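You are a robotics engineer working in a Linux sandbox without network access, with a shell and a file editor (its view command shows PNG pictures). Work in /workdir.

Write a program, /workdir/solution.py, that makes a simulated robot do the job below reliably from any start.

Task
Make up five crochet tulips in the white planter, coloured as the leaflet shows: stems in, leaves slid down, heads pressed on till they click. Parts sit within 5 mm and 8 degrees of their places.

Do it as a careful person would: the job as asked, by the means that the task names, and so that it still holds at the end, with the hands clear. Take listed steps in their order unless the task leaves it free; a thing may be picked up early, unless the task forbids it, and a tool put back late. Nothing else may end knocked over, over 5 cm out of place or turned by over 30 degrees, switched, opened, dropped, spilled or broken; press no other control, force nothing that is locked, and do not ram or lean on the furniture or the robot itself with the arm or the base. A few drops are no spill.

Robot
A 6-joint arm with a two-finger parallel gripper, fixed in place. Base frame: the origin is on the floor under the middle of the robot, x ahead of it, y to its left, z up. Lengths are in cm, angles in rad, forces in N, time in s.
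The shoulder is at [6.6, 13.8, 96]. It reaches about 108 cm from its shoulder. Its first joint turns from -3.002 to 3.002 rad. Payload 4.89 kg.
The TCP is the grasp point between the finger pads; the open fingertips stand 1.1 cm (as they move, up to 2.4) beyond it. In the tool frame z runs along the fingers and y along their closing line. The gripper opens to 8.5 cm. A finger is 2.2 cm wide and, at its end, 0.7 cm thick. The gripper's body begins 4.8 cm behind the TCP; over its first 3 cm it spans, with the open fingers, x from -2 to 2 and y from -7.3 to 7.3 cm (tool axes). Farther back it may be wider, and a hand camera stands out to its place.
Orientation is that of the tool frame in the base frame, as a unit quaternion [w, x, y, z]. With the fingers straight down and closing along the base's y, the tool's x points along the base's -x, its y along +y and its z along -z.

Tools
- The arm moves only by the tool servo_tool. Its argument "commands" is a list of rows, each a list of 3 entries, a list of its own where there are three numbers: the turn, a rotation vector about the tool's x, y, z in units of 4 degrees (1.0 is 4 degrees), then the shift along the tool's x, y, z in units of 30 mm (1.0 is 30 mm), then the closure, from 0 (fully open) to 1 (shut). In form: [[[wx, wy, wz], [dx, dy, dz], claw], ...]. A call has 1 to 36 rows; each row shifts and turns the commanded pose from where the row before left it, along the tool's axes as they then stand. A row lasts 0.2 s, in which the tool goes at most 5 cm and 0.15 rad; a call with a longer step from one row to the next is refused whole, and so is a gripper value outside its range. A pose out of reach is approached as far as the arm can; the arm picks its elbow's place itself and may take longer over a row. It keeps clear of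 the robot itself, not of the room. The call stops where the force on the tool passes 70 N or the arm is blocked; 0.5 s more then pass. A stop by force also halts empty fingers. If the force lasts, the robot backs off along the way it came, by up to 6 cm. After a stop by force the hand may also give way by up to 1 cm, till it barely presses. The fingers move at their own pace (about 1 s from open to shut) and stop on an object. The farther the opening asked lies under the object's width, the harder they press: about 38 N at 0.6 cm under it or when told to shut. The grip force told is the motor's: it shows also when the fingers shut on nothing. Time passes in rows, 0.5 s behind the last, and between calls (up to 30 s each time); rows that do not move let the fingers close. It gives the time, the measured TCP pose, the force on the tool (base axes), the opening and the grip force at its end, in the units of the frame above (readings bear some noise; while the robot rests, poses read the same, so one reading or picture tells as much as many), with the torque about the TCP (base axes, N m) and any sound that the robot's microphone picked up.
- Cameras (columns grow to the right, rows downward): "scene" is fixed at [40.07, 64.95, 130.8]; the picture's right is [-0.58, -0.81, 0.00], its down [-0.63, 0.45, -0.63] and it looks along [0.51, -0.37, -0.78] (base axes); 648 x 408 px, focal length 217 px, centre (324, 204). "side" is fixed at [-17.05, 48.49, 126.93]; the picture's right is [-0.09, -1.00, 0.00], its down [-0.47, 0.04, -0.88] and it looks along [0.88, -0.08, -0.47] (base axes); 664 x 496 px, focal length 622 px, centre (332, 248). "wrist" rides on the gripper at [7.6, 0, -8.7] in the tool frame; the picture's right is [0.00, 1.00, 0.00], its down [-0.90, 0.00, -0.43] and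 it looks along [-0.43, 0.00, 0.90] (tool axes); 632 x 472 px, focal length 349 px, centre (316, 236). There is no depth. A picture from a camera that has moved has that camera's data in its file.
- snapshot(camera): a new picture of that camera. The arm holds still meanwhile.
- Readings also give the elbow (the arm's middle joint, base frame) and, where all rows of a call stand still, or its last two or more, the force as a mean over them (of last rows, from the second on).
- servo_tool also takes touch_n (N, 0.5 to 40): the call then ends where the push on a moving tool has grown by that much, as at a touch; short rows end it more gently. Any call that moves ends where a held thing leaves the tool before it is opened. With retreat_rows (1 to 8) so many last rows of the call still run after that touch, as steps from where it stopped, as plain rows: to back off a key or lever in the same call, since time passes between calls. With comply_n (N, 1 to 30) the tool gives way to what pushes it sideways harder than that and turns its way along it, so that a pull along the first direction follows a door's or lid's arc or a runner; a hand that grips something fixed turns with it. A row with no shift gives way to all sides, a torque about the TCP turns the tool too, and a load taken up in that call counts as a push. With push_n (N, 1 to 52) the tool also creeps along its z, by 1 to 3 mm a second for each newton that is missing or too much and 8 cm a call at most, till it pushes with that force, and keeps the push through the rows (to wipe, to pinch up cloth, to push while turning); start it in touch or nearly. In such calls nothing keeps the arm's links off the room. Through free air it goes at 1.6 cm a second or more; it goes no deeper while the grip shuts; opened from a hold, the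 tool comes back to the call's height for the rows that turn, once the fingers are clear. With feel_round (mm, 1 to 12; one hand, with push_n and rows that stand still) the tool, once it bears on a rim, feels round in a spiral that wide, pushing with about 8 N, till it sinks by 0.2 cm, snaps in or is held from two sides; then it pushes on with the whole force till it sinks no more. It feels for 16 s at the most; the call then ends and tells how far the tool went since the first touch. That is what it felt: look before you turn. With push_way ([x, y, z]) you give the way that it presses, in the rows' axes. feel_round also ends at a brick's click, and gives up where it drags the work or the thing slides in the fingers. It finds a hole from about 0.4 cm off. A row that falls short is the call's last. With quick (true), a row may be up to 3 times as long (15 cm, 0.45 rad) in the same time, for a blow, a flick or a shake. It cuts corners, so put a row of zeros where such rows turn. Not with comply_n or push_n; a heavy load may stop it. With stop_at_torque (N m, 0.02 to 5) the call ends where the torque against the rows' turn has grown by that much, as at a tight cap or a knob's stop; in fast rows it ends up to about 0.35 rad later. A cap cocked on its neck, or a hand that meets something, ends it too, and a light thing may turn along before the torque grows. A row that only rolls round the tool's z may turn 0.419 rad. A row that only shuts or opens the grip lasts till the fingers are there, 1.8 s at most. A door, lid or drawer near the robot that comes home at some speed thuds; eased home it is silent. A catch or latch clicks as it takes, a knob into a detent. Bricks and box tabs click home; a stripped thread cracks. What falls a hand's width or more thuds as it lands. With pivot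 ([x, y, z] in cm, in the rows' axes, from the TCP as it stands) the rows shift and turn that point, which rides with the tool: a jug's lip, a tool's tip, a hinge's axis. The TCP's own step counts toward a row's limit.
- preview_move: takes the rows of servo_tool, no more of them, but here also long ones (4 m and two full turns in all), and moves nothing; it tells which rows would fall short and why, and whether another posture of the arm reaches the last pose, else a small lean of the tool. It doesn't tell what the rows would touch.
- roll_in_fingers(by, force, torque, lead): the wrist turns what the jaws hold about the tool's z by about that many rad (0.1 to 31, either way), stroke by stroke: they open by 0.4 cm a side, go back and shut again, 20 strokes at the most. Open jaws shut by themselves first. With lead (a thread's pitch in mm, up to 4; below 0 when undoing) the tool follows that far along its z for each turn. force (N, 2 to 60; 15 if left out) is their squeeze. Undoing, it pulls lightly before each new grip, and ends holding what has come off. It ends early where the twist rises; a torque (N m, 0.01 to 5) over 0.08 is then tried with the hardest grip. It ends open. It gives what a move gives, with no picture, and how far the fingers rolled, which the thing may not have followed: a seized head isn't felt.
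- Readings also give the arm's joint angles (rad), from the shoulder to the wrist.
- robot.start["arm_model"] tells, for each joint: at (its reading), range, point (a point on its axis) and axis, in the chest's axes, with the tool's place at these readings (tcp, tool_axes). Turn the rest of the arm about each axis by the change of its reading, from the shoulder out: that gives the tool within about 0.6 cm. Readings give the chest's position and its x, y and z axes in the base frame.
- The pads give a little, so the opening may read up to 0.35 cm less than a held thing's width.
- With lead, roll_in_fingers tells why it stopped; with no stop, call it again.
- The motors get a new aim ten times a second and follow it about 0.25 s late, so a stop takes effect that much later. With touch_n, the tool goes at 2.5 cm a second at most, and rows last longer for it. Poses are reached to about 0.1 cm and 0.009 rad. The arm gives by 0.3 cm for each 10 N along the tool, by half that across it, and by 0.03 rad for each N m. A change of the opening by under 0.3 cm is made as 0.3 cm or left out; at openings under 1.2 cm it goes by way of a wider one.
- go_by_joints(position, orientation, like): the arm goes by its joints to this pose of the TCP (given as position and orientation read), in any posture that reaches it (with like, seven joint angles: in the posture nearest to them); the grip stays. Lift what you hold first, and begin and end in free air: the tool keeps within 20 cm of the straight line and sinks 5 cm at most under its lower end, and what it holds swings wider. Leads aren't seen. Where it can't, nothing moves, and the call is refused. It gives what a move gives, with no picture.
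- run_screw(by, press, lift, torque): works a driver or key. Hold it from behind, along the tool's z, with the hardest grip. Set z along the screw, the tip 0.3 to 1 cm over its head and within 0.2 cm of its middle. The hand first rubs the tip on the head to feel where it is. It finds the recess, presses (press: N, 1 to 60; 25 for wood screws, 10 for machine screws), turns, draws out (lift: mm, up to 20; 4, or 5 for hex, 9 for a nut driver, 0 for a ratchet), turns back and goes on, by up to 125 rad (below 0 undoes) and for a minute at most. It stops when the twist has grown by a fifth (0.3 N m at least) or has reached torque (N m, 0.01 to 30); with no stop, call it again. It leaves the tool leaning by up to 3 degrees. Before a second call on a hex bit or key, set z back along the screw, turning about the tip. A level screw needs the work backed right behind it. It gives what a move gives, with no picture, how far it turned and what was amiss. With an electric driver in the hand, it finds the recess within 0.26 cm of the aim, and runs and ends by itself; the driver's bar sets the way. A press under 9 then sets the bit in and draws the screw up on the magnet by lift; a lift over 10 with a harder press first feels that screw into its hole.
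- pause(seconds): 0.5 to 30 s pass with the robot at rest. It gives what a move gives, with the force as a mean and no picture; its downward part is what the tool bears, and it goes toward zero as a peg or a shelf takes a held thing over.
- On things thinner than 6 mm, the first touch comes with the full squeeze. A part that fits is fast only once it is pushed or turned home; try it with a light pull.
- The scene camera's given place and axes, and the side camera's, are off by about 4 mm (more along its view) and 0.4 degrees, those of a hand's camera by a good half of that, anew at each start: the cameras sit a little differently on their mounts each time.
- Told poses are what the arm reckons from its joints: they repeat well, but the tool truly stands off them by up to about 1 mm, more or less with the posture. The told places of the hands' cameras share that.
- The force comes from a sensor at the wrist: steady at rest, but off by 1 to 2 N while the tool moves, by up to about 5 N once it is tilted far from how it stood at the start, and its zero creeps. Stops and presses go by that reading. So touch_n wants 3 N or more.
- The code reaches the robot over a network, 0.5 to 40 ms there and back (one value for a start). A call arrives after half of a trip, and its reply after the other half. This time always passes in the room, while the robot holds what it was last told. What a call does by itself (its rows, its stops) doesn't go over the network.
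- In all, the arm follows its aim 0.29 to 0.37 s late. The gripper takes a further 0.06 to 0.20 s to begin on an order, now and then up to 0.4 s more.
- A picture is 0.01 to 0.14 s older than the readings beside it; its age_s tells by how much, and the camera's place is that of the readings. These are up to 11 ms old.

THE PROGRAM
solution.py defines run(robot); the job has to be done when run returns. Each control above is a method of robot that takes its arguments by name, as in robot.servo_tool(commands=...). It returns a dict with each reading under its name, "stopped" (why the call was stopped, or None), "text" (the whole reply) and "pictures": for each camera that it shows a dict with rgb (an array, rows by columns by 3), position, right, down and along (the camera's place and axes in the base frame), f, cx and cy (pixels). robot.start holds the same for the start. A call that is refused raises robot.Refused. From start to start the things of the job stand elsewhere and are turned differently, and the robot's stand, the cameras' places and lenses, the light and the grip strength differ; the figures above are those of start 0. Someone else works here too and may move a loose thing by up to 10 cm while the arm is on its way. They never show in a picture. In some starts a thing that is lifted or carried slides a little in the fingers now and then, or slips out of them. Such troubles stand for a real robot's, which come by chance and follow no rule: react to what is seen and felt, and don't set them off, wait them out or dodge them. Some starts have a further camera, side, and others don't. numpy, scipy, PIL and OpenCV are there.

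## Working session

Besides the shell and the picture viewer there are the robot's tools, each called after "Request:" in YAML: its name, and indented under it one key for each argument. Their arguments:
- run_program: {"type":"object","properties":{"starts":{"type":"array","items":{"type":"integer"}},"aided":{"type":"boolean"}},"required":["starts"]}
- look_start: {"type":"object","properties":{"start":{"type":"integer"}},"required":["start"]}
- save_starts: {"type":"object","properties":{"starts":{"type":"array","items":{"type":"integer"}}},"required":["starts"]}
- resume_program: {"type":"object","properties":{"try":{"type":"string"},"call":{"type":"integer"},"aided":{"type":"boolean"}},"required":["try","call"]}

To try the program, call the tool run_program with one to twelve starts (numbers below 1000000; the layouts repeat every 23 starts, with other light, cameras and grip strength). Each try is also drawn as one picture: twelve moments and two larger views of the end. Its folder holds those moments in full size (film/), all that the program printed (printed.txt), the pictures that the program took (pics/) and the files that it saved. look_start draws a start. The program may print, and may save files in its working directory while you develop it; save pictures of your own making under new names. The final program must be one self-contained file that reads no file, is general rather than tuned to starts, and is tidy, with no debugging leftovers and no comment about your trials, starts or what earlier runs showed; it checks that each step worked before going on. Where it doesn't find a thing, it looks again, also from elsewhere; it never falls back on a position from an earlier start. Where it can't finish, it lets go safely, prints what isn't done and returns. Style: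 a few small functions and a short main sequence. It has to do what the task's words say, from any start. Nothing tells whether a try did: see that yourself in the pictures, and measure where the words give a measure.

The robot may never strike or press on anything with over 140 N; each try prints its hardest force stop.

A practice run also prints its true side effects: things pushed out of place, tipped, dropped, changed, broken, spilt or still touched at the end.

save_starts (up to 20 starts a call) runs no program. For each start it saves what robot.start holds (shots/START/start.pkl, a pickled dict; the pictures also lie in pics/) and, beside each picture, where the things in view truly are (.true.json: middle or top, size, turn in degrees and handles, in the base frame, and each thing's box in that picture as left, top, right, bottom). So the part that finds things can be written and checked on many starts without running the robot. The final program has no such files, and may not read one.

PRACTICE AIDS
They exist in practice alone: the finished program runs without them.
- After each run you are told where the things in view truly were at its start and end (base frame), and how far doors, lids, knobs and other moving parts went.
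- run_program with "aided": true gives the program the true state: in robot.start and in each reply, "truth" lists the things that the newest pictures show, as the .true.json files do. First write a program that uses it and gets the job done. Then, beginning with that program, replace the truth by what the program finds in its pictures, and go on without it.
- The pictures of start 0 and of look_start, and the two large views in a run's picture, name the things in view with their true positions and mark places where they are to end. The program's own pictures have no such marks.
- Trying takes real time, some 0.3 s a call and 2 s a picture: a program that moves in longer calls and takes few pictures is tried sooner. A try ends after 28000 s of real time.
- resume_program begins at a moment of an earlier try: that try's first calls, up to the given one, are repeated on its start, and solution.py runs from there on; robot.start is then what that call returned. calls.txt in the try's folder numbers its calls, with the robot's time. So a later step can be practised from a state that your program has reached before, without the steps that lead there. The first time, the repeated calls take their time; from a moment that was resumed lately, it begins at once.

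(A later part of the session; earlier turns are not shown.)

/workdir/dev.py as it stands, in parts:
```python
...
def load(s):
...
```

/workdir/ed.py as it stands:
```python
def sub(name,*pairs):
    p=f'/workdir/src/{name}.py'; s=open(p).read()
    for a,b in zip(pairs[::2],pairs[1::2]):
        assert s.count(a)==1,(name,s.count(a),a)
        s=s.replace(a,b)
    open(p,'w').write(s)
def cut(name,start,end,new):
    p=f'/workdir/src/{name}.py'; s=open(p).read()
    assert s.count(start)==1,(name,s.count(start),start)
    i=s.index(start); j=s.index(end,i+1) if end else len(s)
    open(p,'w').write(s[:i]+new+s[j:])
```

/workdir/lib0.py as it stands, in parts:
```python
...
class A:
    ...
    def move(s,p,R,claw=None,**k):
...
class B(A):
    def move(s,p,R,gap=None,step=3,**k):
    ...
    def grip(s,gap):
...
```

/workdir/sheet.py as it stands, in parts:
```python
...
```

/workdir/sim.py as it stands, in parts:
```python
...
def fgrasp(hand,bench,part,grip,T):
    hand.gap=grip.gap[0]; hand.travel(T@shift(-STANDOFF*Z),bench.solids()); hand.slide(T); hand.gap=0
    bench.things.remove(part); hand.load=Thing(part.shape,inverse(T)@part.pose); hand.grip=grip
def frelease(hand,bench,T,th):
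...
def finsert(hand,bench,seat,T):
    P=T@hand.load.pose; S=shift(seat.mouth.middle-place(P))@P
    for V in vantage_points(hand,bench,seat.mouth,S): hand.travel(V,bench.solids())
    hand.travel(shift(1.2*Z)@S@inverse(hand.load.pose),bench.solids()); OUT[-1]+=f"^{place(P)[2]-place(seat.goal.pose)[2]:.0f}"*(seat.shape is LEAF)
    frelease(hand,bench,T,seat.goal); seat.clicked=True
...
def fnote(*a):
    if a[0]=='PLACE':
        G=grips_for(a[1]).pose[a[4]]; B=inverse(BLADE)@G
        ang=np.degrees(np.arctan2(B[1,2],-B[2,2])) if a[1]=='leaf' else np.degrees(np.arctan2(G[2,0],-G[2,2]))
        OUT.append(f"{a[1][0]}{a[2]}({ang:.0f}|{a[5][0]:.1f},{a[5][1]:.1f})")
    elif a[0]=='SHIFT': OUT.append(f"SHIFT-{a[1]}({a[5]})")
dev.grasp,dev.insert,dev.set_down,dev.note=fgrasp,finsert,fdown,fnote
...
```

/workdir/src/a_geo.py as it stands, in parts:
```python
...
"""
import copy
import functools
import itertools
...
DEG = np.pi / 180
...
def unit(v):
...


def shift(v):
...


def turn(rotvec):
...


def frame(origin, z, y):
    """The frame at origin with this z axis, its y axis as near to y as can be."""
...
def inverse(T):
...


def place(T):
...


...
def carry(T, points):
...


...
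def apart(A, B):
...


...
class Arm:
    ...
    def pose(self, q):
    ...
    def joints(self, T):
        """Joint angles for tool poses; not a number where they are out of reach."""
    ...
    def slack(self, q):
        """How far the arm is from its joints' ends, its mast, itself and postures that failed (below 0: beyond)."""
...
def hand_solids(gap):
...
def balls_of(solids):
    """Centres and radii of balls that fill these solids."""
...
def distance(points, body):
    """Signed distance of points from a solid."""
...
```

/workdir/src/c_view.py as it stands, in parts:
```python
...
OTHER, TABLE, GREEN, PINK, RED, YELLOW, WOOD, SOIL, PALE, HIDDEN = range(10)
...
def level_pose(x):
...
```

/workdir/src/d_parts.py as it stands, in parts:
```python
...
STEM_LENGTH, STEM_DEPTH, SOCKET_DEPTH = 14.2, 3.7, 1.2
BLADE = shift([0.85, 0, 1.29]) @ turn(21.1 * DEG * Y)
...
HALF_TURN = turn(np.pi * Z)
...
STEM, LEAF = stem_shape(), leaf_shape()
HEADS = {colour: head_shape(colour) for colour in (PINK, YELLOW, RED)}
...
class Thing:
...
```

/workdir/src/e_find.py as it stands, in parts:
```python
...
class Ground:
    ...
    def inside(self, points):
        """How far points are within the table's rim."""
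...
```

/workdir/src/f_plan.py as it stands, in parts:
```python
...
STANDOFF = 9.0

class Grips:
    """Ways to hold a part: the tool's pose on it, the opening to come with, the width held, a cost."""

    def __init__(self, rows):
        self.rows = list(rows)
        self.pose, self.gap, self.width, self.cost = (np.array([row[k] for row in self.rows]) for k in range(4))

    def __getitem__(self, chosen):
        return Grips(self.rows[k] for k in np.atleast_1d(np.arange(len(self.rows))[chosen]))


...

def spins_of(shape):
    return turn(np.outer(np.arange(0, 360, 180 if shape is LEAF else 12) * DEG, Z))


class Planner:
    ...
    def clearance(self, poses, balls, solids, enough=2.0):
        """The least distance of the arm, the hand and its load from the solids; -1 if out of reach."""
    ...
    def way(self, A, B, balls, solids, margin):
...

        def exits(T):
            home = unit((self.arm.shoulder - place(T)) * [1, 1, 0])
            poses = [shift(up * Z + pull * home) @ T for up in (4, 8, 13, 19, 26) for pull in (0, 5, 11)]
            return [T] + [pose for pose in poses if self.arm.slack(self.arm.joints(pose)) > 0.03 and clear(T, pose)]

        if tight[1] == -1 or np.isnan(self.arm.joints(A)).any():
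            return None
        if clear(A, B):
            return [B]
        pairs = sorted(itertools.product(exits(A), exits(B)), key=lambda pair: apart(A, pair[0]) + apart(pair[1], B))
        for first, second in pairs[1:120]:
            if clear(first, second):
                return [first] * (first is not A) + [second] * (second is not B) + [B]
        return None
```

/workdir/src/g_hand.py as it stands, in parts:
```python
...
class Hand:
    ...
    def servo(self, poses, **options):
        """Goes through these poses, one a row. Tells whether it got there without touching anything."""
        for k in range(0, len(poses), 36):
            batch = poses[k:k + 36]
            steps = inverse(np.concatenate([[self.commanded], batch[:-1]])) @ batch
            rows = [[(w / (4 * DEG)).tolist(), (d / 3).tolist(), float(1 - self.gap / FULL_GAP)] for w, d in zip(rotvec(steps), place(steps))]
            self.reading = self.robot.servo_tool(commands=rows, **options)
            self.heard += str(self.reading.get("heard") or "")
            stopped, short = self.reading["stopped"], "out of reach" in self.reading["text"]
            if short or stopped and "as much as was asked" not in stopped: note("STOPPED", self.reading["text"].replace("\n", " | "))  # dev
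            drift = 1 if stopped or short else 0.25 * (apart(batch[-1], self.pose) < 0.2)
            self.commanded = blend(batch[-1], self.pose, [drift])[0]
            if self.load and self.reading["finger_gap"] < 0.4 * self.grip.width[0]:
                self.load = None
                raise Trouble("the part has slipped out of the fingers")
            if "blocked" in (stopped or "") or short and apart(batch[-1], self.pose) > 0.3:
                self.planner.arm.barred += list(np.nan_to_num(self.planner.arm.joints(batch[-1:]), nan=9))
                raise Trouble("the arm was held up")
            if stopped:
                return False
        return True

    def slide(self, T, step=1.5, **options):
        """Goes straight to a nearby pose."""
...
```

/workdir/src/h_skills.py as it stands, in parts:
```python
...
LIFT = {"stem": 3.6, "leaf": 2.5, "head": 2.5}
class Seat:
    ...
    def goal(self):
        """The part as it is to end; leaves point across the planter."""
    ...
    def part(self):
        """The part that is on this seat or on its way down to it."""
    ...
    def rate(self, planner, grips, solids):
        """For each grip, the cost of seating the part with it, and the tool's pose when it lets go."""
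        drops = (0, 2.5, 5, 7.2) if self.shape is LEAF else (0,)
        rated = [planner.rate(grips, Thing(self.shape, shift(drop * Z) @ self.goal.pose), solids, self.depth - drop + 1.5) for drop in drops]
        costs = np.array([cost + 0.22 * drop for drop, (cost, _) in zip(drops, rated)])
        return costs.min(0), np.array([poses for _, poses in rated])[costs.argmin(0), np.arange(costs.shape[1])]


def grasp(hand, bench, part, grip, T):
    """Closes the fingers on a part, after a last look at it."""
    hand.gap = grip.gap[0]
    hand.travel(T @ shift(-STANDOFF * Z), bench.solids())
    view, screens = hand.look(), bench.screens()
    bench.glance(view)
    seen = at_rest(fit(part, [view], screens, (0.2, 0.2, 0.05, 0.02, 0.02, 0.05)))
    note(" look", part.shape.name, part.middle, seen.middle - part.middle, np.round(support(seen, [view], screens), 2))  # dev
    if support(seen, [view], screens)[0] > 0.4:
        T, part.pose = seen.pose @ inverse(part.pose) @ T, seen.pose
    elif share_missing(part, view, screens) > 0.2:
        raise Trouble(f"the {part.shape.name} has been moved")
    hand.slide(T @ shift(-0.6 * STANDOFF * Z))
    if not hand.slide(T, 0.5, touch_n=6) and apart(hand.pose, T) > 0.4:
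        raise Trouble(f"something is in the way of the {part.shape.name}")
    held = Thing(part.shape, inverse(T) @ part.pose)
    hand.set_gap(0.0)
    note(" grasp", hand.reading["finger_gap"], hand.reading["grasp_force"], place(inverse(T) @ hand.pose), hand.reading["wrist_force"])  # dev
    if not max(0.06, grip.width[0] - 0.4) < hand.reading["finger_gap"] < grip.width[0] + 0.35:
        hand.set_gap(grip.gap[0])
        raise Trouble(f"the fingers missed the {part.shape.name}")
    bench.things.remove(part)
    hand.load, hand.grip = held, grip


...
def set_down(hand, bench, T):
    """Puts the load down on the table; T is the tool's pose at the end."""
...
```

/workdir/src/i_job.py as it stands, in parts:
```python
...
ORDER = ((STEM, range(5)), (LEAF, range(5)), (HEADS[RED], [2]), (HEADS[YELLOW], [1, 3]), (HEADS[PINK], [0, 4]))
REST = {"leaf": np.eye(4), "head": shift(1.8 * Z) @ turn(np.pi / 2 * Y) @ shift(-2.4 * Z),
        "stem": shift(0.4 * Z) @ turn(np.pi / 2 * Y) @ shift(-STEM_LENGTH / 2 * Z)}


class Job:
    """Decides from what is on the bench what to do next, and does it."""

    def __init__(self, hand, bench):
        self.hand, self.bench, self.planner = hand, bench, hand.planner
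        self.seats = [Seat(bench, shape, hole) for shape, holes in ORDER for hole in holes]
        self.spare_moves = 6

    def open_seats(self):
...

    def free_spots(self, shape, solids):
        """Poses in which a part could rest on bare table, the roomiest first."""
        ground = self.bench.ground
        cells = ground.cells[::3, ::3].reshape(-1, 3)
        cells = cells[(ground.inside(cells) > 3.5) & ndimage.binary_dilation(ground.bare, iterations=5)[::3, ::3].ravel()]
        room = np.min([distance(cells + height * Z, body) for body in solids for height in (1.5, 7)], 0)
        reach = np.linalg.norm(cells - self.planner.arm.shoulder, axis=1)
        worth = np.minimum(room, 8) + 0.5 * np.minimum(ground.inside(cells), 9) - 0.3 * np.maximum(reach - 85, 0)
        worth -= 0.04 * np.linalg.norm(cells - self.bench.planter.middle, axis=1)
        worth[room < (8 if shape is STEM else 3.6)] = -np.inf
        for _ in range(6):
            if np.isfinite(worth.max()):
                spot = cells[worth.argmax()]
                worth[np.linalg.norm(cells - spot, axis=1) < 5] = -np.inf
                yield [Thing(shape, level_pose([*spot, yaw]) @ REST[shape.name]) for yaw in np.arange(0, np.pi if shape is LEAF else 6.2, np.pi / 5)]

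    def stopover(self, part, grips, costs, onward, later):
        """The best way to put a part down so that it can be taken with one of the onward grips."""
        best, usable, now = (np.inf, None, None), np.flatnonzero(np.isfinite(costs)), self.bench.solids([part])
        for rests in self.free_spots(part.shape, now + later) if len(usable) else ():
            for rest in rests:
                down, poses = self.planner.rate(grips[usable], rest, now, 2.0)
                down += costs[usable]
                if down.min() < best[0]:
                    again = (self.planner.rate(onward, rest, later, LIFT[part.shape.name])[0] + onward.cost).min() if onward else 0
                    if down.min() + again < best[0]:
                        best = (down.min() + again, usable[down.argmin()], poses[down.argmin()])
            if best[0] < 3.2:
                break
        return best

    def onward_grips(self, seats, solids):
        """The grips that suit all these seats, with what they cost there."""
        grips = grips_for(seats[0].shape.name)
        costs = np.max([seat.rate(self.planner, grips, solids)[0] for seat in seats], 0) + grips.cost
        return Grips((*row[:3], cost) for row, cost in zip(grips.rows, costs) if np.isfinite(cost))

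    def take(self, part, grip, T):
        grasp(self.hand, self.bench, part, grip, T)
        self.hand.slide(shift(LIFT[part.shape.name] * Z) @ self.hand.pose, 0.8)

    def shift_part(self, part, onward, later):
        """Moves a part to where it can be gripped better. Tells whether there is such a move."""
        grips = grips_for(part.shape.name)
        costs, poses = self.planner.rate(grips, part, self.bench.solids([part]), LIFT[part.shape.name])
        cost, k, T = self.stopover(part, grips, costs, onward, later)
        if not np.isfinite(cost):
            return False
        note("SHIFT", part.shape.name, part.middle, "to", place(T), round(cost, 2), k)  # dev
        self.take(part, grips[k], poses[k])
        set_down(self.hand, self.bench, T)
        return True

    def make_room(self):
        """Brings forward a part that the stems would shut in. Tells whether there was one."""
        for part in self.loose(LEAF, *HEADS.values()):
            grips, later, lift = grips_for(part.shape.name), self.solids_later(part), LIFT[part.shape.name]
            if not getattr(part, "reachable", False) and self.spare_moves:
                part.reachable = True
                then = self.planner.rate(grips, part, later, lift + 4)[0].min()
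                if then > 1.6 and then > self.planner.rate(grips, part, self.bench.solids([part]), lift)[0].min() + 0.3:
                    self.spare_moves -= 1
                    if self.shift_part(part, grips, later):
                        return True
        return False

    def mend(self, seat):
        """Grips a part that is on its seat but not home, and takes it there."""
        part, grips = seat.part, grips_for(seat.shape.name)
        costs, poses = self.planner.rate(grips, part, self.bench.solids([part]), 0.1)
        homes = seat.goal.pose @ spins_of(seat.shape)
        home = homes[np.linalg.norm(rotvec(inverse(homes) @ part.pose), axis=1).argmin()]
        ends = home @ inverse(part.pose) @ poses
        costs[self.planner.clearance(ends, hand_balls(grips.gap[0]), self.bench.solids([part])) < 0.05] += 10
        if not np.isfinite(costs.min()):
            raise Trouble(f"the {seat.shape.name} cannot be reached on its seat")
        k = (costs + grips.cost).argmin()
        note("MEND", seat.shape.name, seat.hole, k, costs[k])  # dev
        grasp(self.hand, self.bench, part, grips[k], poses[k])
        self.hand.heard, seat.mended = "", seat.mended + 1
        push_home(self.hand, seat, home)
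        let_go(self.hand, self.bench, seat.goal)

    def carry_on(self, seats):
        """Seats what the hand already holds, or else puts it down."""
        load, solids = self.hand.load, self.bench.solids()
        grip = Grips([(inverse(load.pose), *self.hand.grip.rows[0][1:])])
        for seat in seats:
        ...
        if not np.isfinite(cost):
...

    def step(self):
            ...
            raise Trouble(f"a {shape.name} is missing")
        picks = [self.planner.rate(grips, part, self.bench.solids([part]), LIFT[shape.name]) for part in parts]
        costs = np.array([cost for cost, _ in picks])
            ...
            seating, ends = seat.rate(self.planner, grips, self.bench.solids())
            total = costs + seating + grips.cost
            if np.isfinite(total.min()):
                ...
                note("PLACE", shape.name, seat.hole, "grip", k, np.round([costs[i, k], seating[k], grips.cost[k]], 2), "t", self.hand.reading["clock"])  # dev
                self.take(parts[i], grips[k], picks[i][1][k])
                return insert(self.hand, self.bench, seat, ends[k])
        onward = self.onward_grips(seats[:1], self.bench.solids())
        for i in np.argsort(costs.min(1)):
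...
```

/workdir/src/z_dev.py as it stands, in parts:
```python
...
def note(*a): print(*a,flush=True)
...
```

View /workdir/v/a.png

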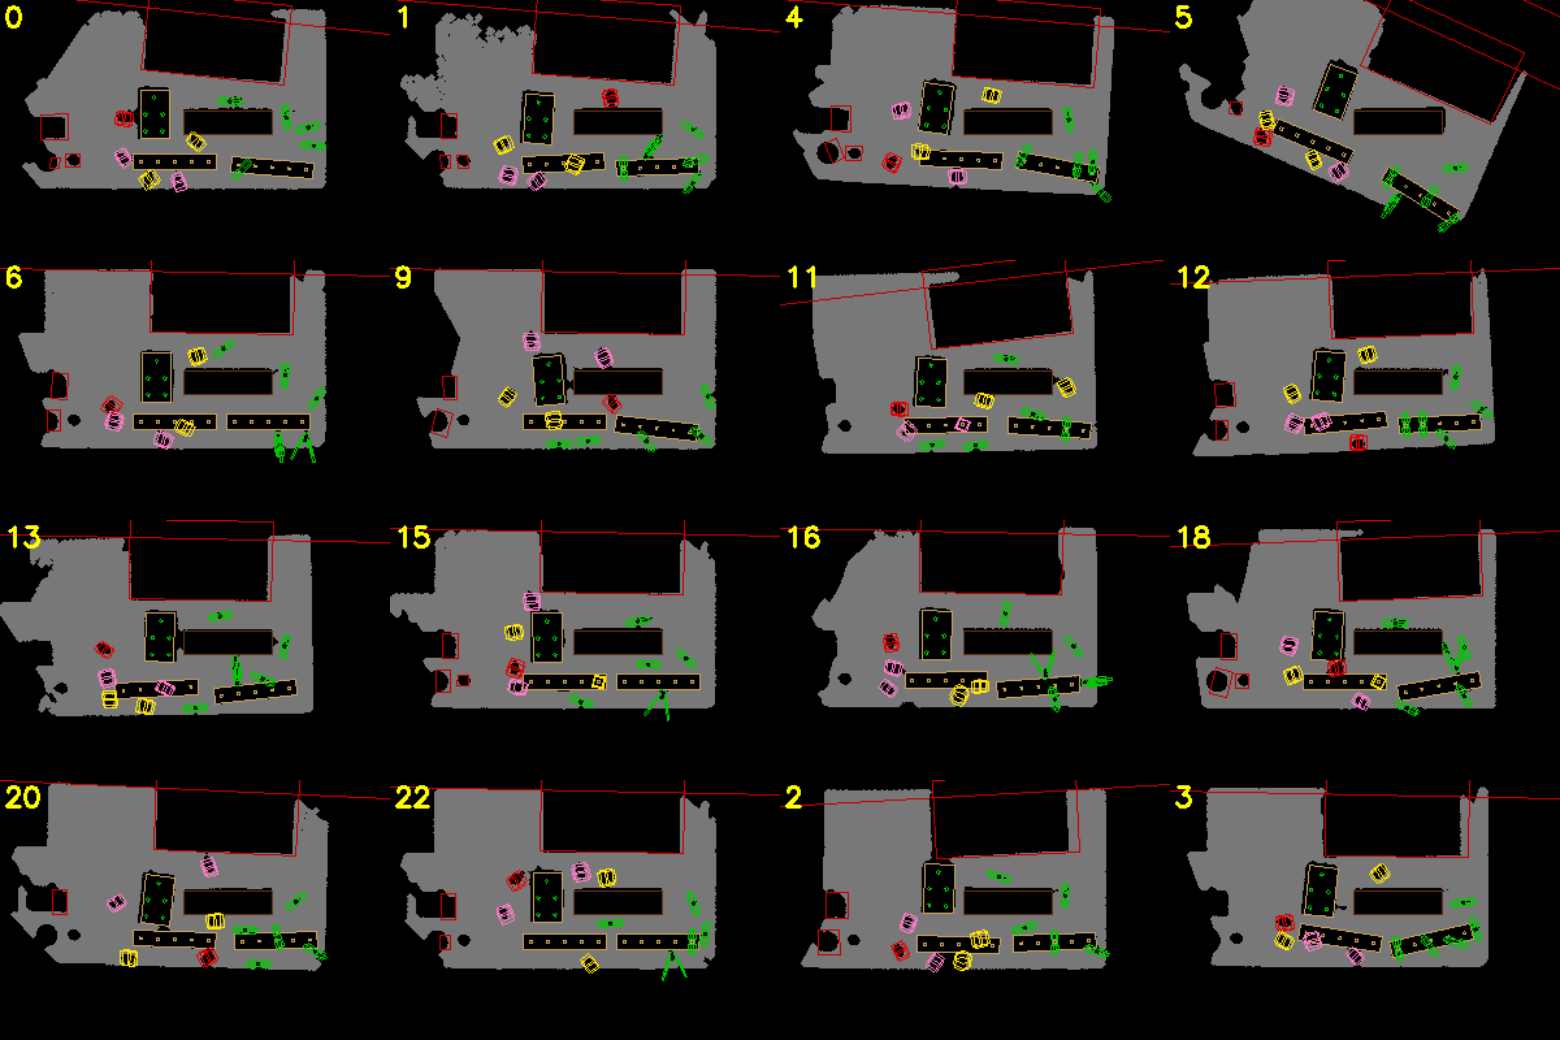

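```bash
cd /workdir && python - <<'EOF'
from ed import *
cut('f_plan','class Grips:','def spins_of','''Grip = collections.namedtuple("Grip", "pose gap width cost settled", defaults=[None])


class Grips:
    """Ways to hold a part: the tool's pose on it, the opening to come with, the width held, a cost,
    and the tool's pose on it once the fingers have shut, if they turn it."""

    def __init__(self, rows):
        self.rows = list(rows)
        self.pose, self.gap, self.cost = (np.array([getattr(row, name) for row in self.rows]) for name in ("pose", "gap", "cost"))

    def __getitem__(self, chosen):
        return Grips(self.rows[k] for k in chosen)

    @property
    def settled(self):
        return Grips(row if row.settled is None else row._replace(pose=row.settled) for row in self.rows)


@functools.cache
def hand_balls(gap):
    return balls_of(hand_solids(gap))


def from_above(height, lean, short):
    """A grip across a round part; the hand leans off its axis and stops short of it."""
    return shift(height * Z) @ turn((np.pi + lean * DEG) * Y) @ shift(-short * Z)


def on_blade(along, lean, side, short, bend=0):
    """A grip on the faces of a leaf's blade; bend tilts the hand out of the blade's plane."""
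    way = [0, np.sin(lean * DEG), -np.cos(lean * DEG)]
    return BLADE @ shift(along * Z) @ turn(bend * DEG * Y) @ frame(np.zeros(3), way, side * X) @ shift(-short * Z)


def stem_grips():
    for sign, height in itertools.product((-1, 1), (11.3, 12.4)):
        for lean in range(15 * (sign < 0), 91, 15):
            yield Grip(from_above(height, sign * lean, 0.7), 1.8, 0.79, 0.004 * lean + 0.1 * (height - 11.3))
        for lean, short in ((72, 2.35), (80, 2.25), (90, 2.15)):
            yield Grip(from_above(height, sign * lean, short), 1.8, 0.79, 1.0)


def leaf_grips():
    for sign, side in itertools.product((-1, 1), (-1, 1)):
        for lean, along in itertools.product((0, 20, 30, 40, 55, 70, 85)[sign < 0:], (4.5, 5.5)):
            yield Grip(on_blade(along, sign * lean, side, 0.9), 1.5, 0.15, 0.004 * lean)
        for lean, short in ((45, 2.0), (55, 1.9), (70, 1.7), (90, 1.5), (110, 1.7)):
            yield Grip(on_blade(4.3, sign * lean, side, short), 1.5, 0.15, 0.4 + 0.004 * lean)
        for lean in (0, 20, 40)[sign < 0:]:
            yield Grip(on_blade(5.3, sign * lean, side, 1.1, 18), 2.2, 0.15, 1.0, on_blade(5.3, sign * lean, side, 1.1))


def head_grips():
    for lean, short in itertools.product(range(-120, 121, 15), (1.0, 1.5)):
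        yield Grip(from_above(2.55, lean, short), 4.4, 3.56, 0.004 * abs(abs(lean) - 65) + 0.2 * (lean >= 0) + 0.1 * (short - 1.0))


def rough_grips(name):
    """Grips that serve only to move a part: on a leaf's sleeve, or aslant across a head."""
    if name == "leaf":
        for lean, flip in itertools.product((85, 100, 115), (np.eye(4), HALF_TURN)):
            yield Grip(from_above(1.2, lean, 1.85) @ flip, 3.0, 1.74, 0.8)
    if name == "head":
        for slant, lean, aside in itertools.product(range(0, 360, 30), (0, -22, 22), (0, -0.6, 0.6)):
            T = shift(2.45 * Z) @ turn(slant * DEG * X) @ from_above(0, 90 + lean, 1.5) @ shift(aside * X)
            span = carry(inverse(T), np.concatenate([cloud for _, cloud in HEADS[RED].pieces]))[:, 1]
            width = round(np.ptp(span), 1)
            yield Grip(T @ shift((span.max() + span.min()) / 2 * Y), width + 0.7, width, 0.9 + 0.5 * abs(aside))


@functools.cache
def grips_for(name, rough=False):
    """The grips with which the open hand itself keeps clear of the part."""
    shape, rows = {"stem": (STEM, stem_grips), "leaf": (LEAF, leaf_grips), "head": (HEADS[RED], head_grips)}[name]

    def clear(grip):
        centres, radii = hand_balls(grip.gap)
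        points = carry(grip.pose @ shift(-np.outer(np.linspace(0, STANDOFF, 10), Z)), centres)
        return min((distance(points, body) - radii).min() for body in shape.solids) > 0.1

    return Grips(filter(clear, itertools.chain(rows(), rough_grips(name) if rough else ())))


''')
sub('a_geo','import copy\n','import collections\nimport copy\n')
cut('f_plan','        def exits(T):',None,'''        def exits(T):
            """Ways out from T: straight ones, and one that goes on to a high pose with the fingers down."""
            home, q = unit((self.arm.shoulder - place(T)) * [1, 1, 0]), self.arm.joints(T)
            poses = [shift(up * Z + pull * home) @ T for up in (4, 8, 13, 19, 26) for pull in (0, 5, 11)]
            ways = [[T]] + [[T, pose] for pose in poses if self.arm.slack(self.arm.joints(pose)) > 0.03 and clear(T, pose)]
            hub = self.arm.pose(np.array([max(q[0], -1.55), 0.45, 1.2, 1.65, np.pi / 2, np.clip(q[5], -2.5, 2.5)]))
            return ways, next(([*way, hub] for way in ways[::-1] if clear(way[-1], hub)), None)

        if tight[1] == -1 or np.isnan(self.arm.joints(A)).any():
            return None
        if clear(A, B):
            return [B]
        (outs, far_out), (ins, far_in) = exits(A), exits(B)
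        pairs = sorted(itertools.product(outs, ins), key=lambda pair: apart(A, pair[0][-1]) + apart(pair[1][-1], B))
        for out, back in pairs[1:120] + [(far_out, far_in)] * bool(far_out and far_in):
            if clear(out[-1], back[-1]):
                return out[1:] + back[::-1]
        return None
''')
sub('g_hand','self.grip.width[0]','self.grip.width')
s=open('/workdir/src/h_skills.py').read().replace('grip.gap[0]','grip.gap').replace('grip.width[0]','grip.width'); open('/workdir/src/h_skills.py','w').write(s)
sub('h_skills','''    held = Thing(part.shape, inverse(T) @ part.pose)
''','','hand.load, hand.grip = held, grip','hand.load, hand.grip = Thing(part.shape, inverse(grip.pose if grip.settled is None else grip.settled)), grip',
'planner.rate(grips, Thing(','planner.rate(grips.settled, Thing(')
sub('i_job','''REST = {"leaf": np.eye(4), "head": shift(1.8 * Z) @ turn(np.pi / 2 * Y) @ shift(-2.4 * Z),
        "stem": shift(0.4 * Z) @ turn(np.pi / 2 * Y) @ shift(-STEM_LENGTH / 2 * Z)}''',
'''RESTS = {"leaf": [np.eye(4), shift([-4, 0, 0.82]) @ turn(72 * DEG * Y), shift([0, 4, 0.87]) @ turn(86 * DEG * X)],
         "head": [shift([-2.4, 0, 1.8]) @ turn(np.pi / 2 * Y)], "stem": [shift([-7.1, 0, 0.4]) @ turn(np.pi / 2 * Y)]}''')
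cut('i_job','    def free_spots(','    def make_room','''    def free_spots(self, shape, solids):
        """Poses in which a part could rest on bare table, spot by spot, the roomiest first."""
        ground = self.bench.ground
        cells = ground.cells[::3, ::3].reshape(-1, 3)
        cells = cells[(ground.inside(cells) > 3.5) & ndimage.binary_dilation(ground.bare, iterations=5)[::3, ::3].ravel()]
        room = np.min([distance(cells + height * Z, body) for body in solids for height in (1.5, 7)], 0)
        reach = np.linalg.norm(cells - self.planner.arm.shoulder, axis=1)
        worth = np.minimum(room, 8) + 0.5 * np.minimum(ground.inside(cells), 9) - 0.3 * np.maximum(reach - 85, 0)
        worth -= 0.04 * np.linalg.norm(cells - self.bench.planter.middle, axis=1)
        worth[room < 3.2] = -np.inf
        for _ in range(8):
            if np.isfinite(worth.max()):
                spot = cells[worth.argmax()]
                worth[np.linalg.norm(cells - spot, axis=1) < 5] = -np.inf
                rests = (Thing(shape, level_pose([*spot, yaw]) @ rest) for rest in RESTS[shape.name] for yaw in np.arange(10) * np.pi / 5)
                yield [rest for rest in rests if room_about(rest, solids) > 1.0]

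    def stopover(self, part, grips, costs, onward, later):
        """The best way to put a part down so that it can be taken with one of the onward grips."""
        best, now = (np.inf, None, None), self.bench.solids([part])
        usable = np.argsort(costs)[:min(np.isfinite(costs).sum(), 14)]
        for rests in self.free_spots(part.shape, now + later) if len(usable) else ():
            for rest in rests:
                down, poses = self.planner.rate(grips[usable].settled, rest, now, 2.0)
                down += costs[usable]
                if down.min() < best[0]:
                    again = (self.planner.rate(onward, rest, later, LIFT[part.shape.name])[0] + onward.cost).min() if onward else 0
                    if down.min() + again < best[0]:
                        best = (down.min() + again, usable[down.argmin()], poses[down.argmin()])
            if best[0] < costs.min() + 2.6:
                break
        return best

    def picks(self, part, grips):
        """The cost and the tool's pose for each grip on a part; a part that lies under another costs more."""
        solids, lift = self.bench.solids([part]), LIFT[part.shape.name]
        costs, poses = self.planner.rate(grips, part, solids, lift)
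        under = room_about(Thing(part.shape, shift((lift + 1.5) * Z) @ part.pose), solids) < 0
        return costs + grips.cost + 3 * under, poses

    def onward_grips(self, seat):
        """The grips that suit a seat, with what they cost there."""
        grips = grips_for(seat.shape.name)
        costs = seat.rate(self.planner, grips, self.bench.solids())[0] + grips.cost
        return Grips(row._replace(cost=cost) for row, cost in zip(grips.rows, costs) if np.isfinite(cost))

    def take(self, part, grip, T):
        """Grips a part and lifts it till it is free."""
        grasp(self.hand, self.bench, part, grip, T)
        lifts = shift(np.outer(LIFT[part.shape.name] + np.arange(0, 9, 2), Z)) @ self.hand.pose
        free = self.planner.clearance(lifts, self.hand.balls, self.bench.solids()) > 0.2
        self.hand.slide(lifts[free.argmax()], 0.8)

    def shift_part(self, part, onward, later):
        """Moves a part to where it can be gripped better. Tells whether there is such a move."""
        for rough in (False, True):
            grips = grips_for(part.shape.name, rough)
            costs, poses = self.picks(part, grips)
            cost, k, T = self.stopover(part, grips, costs, onward, later)
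            if np.isfinite(cost):
                note("SHIFT", part.shape.name, part.middle, "to", place(T), round(cost, 2), k, rough)  # dev
                self.take(part, grips.rows[k], poses[k])
                set_down(self.hand, self.bench, T)
                return True
        return False

''')
sub('i_job','class Job:','''def room_about(thing, solids):
    centres, radii = balls_of(thing.solids)
    return min((distance(centres, body) - radii).min() for body in solids)


class Job:''',
'''                if then > 1.6 and then > self.planner.rate(grips, part, self.bench.solids([part]), lift)[0].min() + 0.3:''',
'''                if then > 1.6 and then >= self.planner.rate(grips, part, self.bench.solids([part]), lift)[0].min() + 0.3:''',
'''        part, grips = seat.part, grips_for(seat.shape.name)
''','''        part, grips = seat.part, Grips(row for row in grips_for(seat.shape.name).rows if row.settled is None)
''','part, grips[k], poses[k])\n        self.hand.heard','part, grips.rows[k], poses[k])\n        self.hand.heard',
'Grips([(inverse(load.pose), *self.hand.grip.rows[0][1:])])','Grips([self.hand.grip._replace(pose=inverse(load.pose), settled=None)])',
'[self.planner.rate(grips, part, self.bench.solids([part]), LIFT[shape.name]) for part in parts]','[self.picks(part, grips) for part in parts]',
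'total = costs + seating + grips.cost','total = costs + seating','self.take(parts[i], grips[k], picks','self.take(parts[i], grips.rows[k], picks',
'self.onward_grips(seats[:1], self.bench.solids())','self.onward_grips(seats[0])')
s=open('sim.py').read()
s=s.replace('grip.width[0]','grip.width').replace('grip.gap[0]','grip.gap').replace("hand.load=Thing(part.shape,inverse(T)@part.pose)","hand.load=Thing(part.shape,inverse(grip.pose if grip.settled is None else grip.settled))")
s=s.replace('''OUT.append(f"{a[1][0]}{a[2]}({ang:.0f}|{a[5][0]:.1f},{a[5][1]:.1f})")''','''OUT.append(f"{a[1][0]}{a[2]}"+(f"({ang:.0f}|{a[5][0]:.1f},{a[5][1]:.1f})" if a[5][0]+a[5][1]>1.5 else ""))''').replace('f"SHIFT-{a[1]}({a[5]})"','f"SHIFT-{a[1]}({a[5]}{\'R\'*a[7]})"').replace('''OUT[-1]+=f"^{place(P)[2]-place(seat.goal.pose)[2]:.0f}"*(seat.shape is LEAF)''','''OUT[-1]+=f"^{place(P)[2]-place(seat.goal.pose)[2]:.0f}"*bool(place(P)[2]-place(seat.goal.pose)[2]>1)''')
open('sim.py','w').write(s)
EOF
export OMP_NUM_THREADS=1 OPENBLAS_NUM_THREADS=1; python -c "
from dev import *
for n in ('stem','leaf','head'): print(n,len(grips_for(n).rows),len(grips_for(n,True).rows),sum(r.settled is not None for r in grips_for(n).rows),len(list(rough_grips(n))))
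"; (python sim.py 0 1 2 3 4 5 6 7 8 9 10 > /tmp/a.txt 2>&1 & python sim.py 11 12 13 14 15 16 17 18 19 20 22 > /tmp/b.txt 2>&1; wait; cat /tmp/a.txt /tmp/b.txt)
```

```text
stem 38 38 0 0
leaf 82 88 10 6
head 34 142 0 108
0 [23s] SHIFT-head(1.98R) s4 s3 s2 s1 s0 l4 l3 l2 l1 l0(0|0.6,1.4)^2 h2 h3 h1 h4 h0
1 [13s] SHIFT-head(1.22) SHIFT-leaf(1.08) s4 s3 s2 s1 s0 l4 l3 l2 l1 !!! no grip gets a leaf to its place ['step'] 
    at [  8.03 -10.84   0.91] up [0.57 0.76 0.31] x [-0.25 -0.2   0.95] reach 88 free 0 fixed 0 all 0 of 82
2 [16s] SHIFT-leaf(1.71) s4 s3 s2 s1 s0 l4 l3 l2 l1 l0(-20|0.6,0.9) h2 h3 h1 h4 h0
3 [15s] s4 s3 s2 s1 s0 l4 l3 l2 l1 l0(-40|1.1,1.1) h2 h3 SHIFT-head(1.7) h1 h4 SHIFT-head(2.35) h0
4 [25s] SHIFT-head(1.95) s4 s3 s2 s1 s0 l4 l3 l2 l1 l0 h2 h3 SHIFT-head(1.65) h1 h0 SHIFT-head(2.01) h4
5 [12s] s4 s3 s2 s1 s0 l4(30|0.5,1.1) l3 l2 l1(-20|0.6,1.2) l0(0|1.4,1.6)^5 h2 h3(45|1.3,0.9) h1(-75|1.7,0.5) h4(45|1.0,0.9) h0
6 [16s] SHIFT-head(1.78R) s4 s3 s2 s1 s0 l4 l3 l2(-30|0.6,1.1) l1(-20|0.7,1.0) l0(45|1.4,1.1) h2 h3 h1 h4(-60|0.9,0.7) h0(-75|1.7,0.5)
7 [18s] SHIFT-head(1.83) SHIFT-head(1.78) SHIFT-head(1.43) s4 s3 s2 s1 s0 l4 l3 l2 l1 l0 h2 h3 h1 h4 h0
8 [13s] s4 s3 s2 s1 s0 l4 l3 l2 l1 l0 h2 h3 h1 h4 h0
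9 [16s] s4 s3 s2 s1 s0 l4 l3 l2 l1 l0(40|0.5,1.2) h2(-45|2.0,0.3) h3 h1(60|1.4,0.4) h0 SHIFT-head(2.31) h4
10 [15s] s4 s3 s2 s1 s0 l4 l3 l2 l1 l0(45|1.1,1.1) h2 h3 SHIFT-head(2.02) h1 h4(-60|0.8,0.7) h0
11 [20s] SHIFT-head(2.31R) s4 s3 s2 s1 s0 l4 l3 l2 l1 l0(0|0.3,1.4)^2 h2 h3 SHIFT-head(2.83) h1 h4 h0
12 [16s] s4 s3 s2 s1 s0 l4 l3 l2 l1 l0(0|1.4,1.6)^5 h2 h3 SHIFT-head(1.74) h1 h4(-60|0.5,1.8) SHIFT-head(2.17) h0
13 [15s] SHIFT-leaf(3.65) s4 s3 s2 s1 s0 l4 l3 l2 l1 l0(0|0.3,1.4)^2 h2 h3(-60|2.3,1.8) h1(-75|1.0,0.5) h4 h0
14 [15s] SHIFT-head(1.82R) s4 s3 s2 s1 s0 l4 l3 l2 l1 l0 h2 h3 h1 h4 h0
15 [14s] s4 s3 s2 s1 s0 l4 l3 l2 l1(30|0.5,1.1) l0(45|1.5,1.1) h2 h3 h1 h0 SHIFT-head(2.08) h4
16 [19s] SHIFT-leaf(2.47R) SHIFT-leaf(1.08) s4 s3 s2 s1 s0 l4 l3 l2 l1(20|0.6,0.9) l0(70|1.3,2.2)^7 h2 h3 h1 h4 h0
17 [15s] s4 s3 s2 s1 s0 l4 l3 l2 l1 l0 SHIFT-head(2.34) h2 h3 h1 h4 h0
18 [13s] SHIFT-head(2.18R) s4 s3 s2 s1 s0 l4 l3 l2(20|0.7,0.9) l1(20|3.6,0.9) !!! no grip gets a leaf to its place ['step'] 
    at [17.7  -8.57  0.84] up [-0.08  0.95  0.31] x [ 0.79 -0.13  0.6 ] reach 93 free 12 fixed 12 all 0 of 82
19 [17s] SHIFT-head(2.18R) s4 s3 s2 s1 s0 l4 l3 l2 l1 l0 h2 h3 h1 h4(-60|0.5,1.8) SHIFT-head(1.57) h0
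20 [18s] SHIFT-head(2.4R) SHIFT-leaf(2.72) s4 s3 s2 s1 s0 l4 l3 l2 l1 l0 h2(75|0.9,0.6) h3 h1 h4(-60|0.5,1.8) SHIFT-head(1.8) h0
22 [17s] SHIFT-head(1.53) SHIFT-leaf(2.92) s4 s3 s2 s1 s0 l4 l3 l2 l1(30|0.5,1.1) l0(45|1.5,1.1) h2 h3 h1 h4 SHIFT-head(2.4) h0
```

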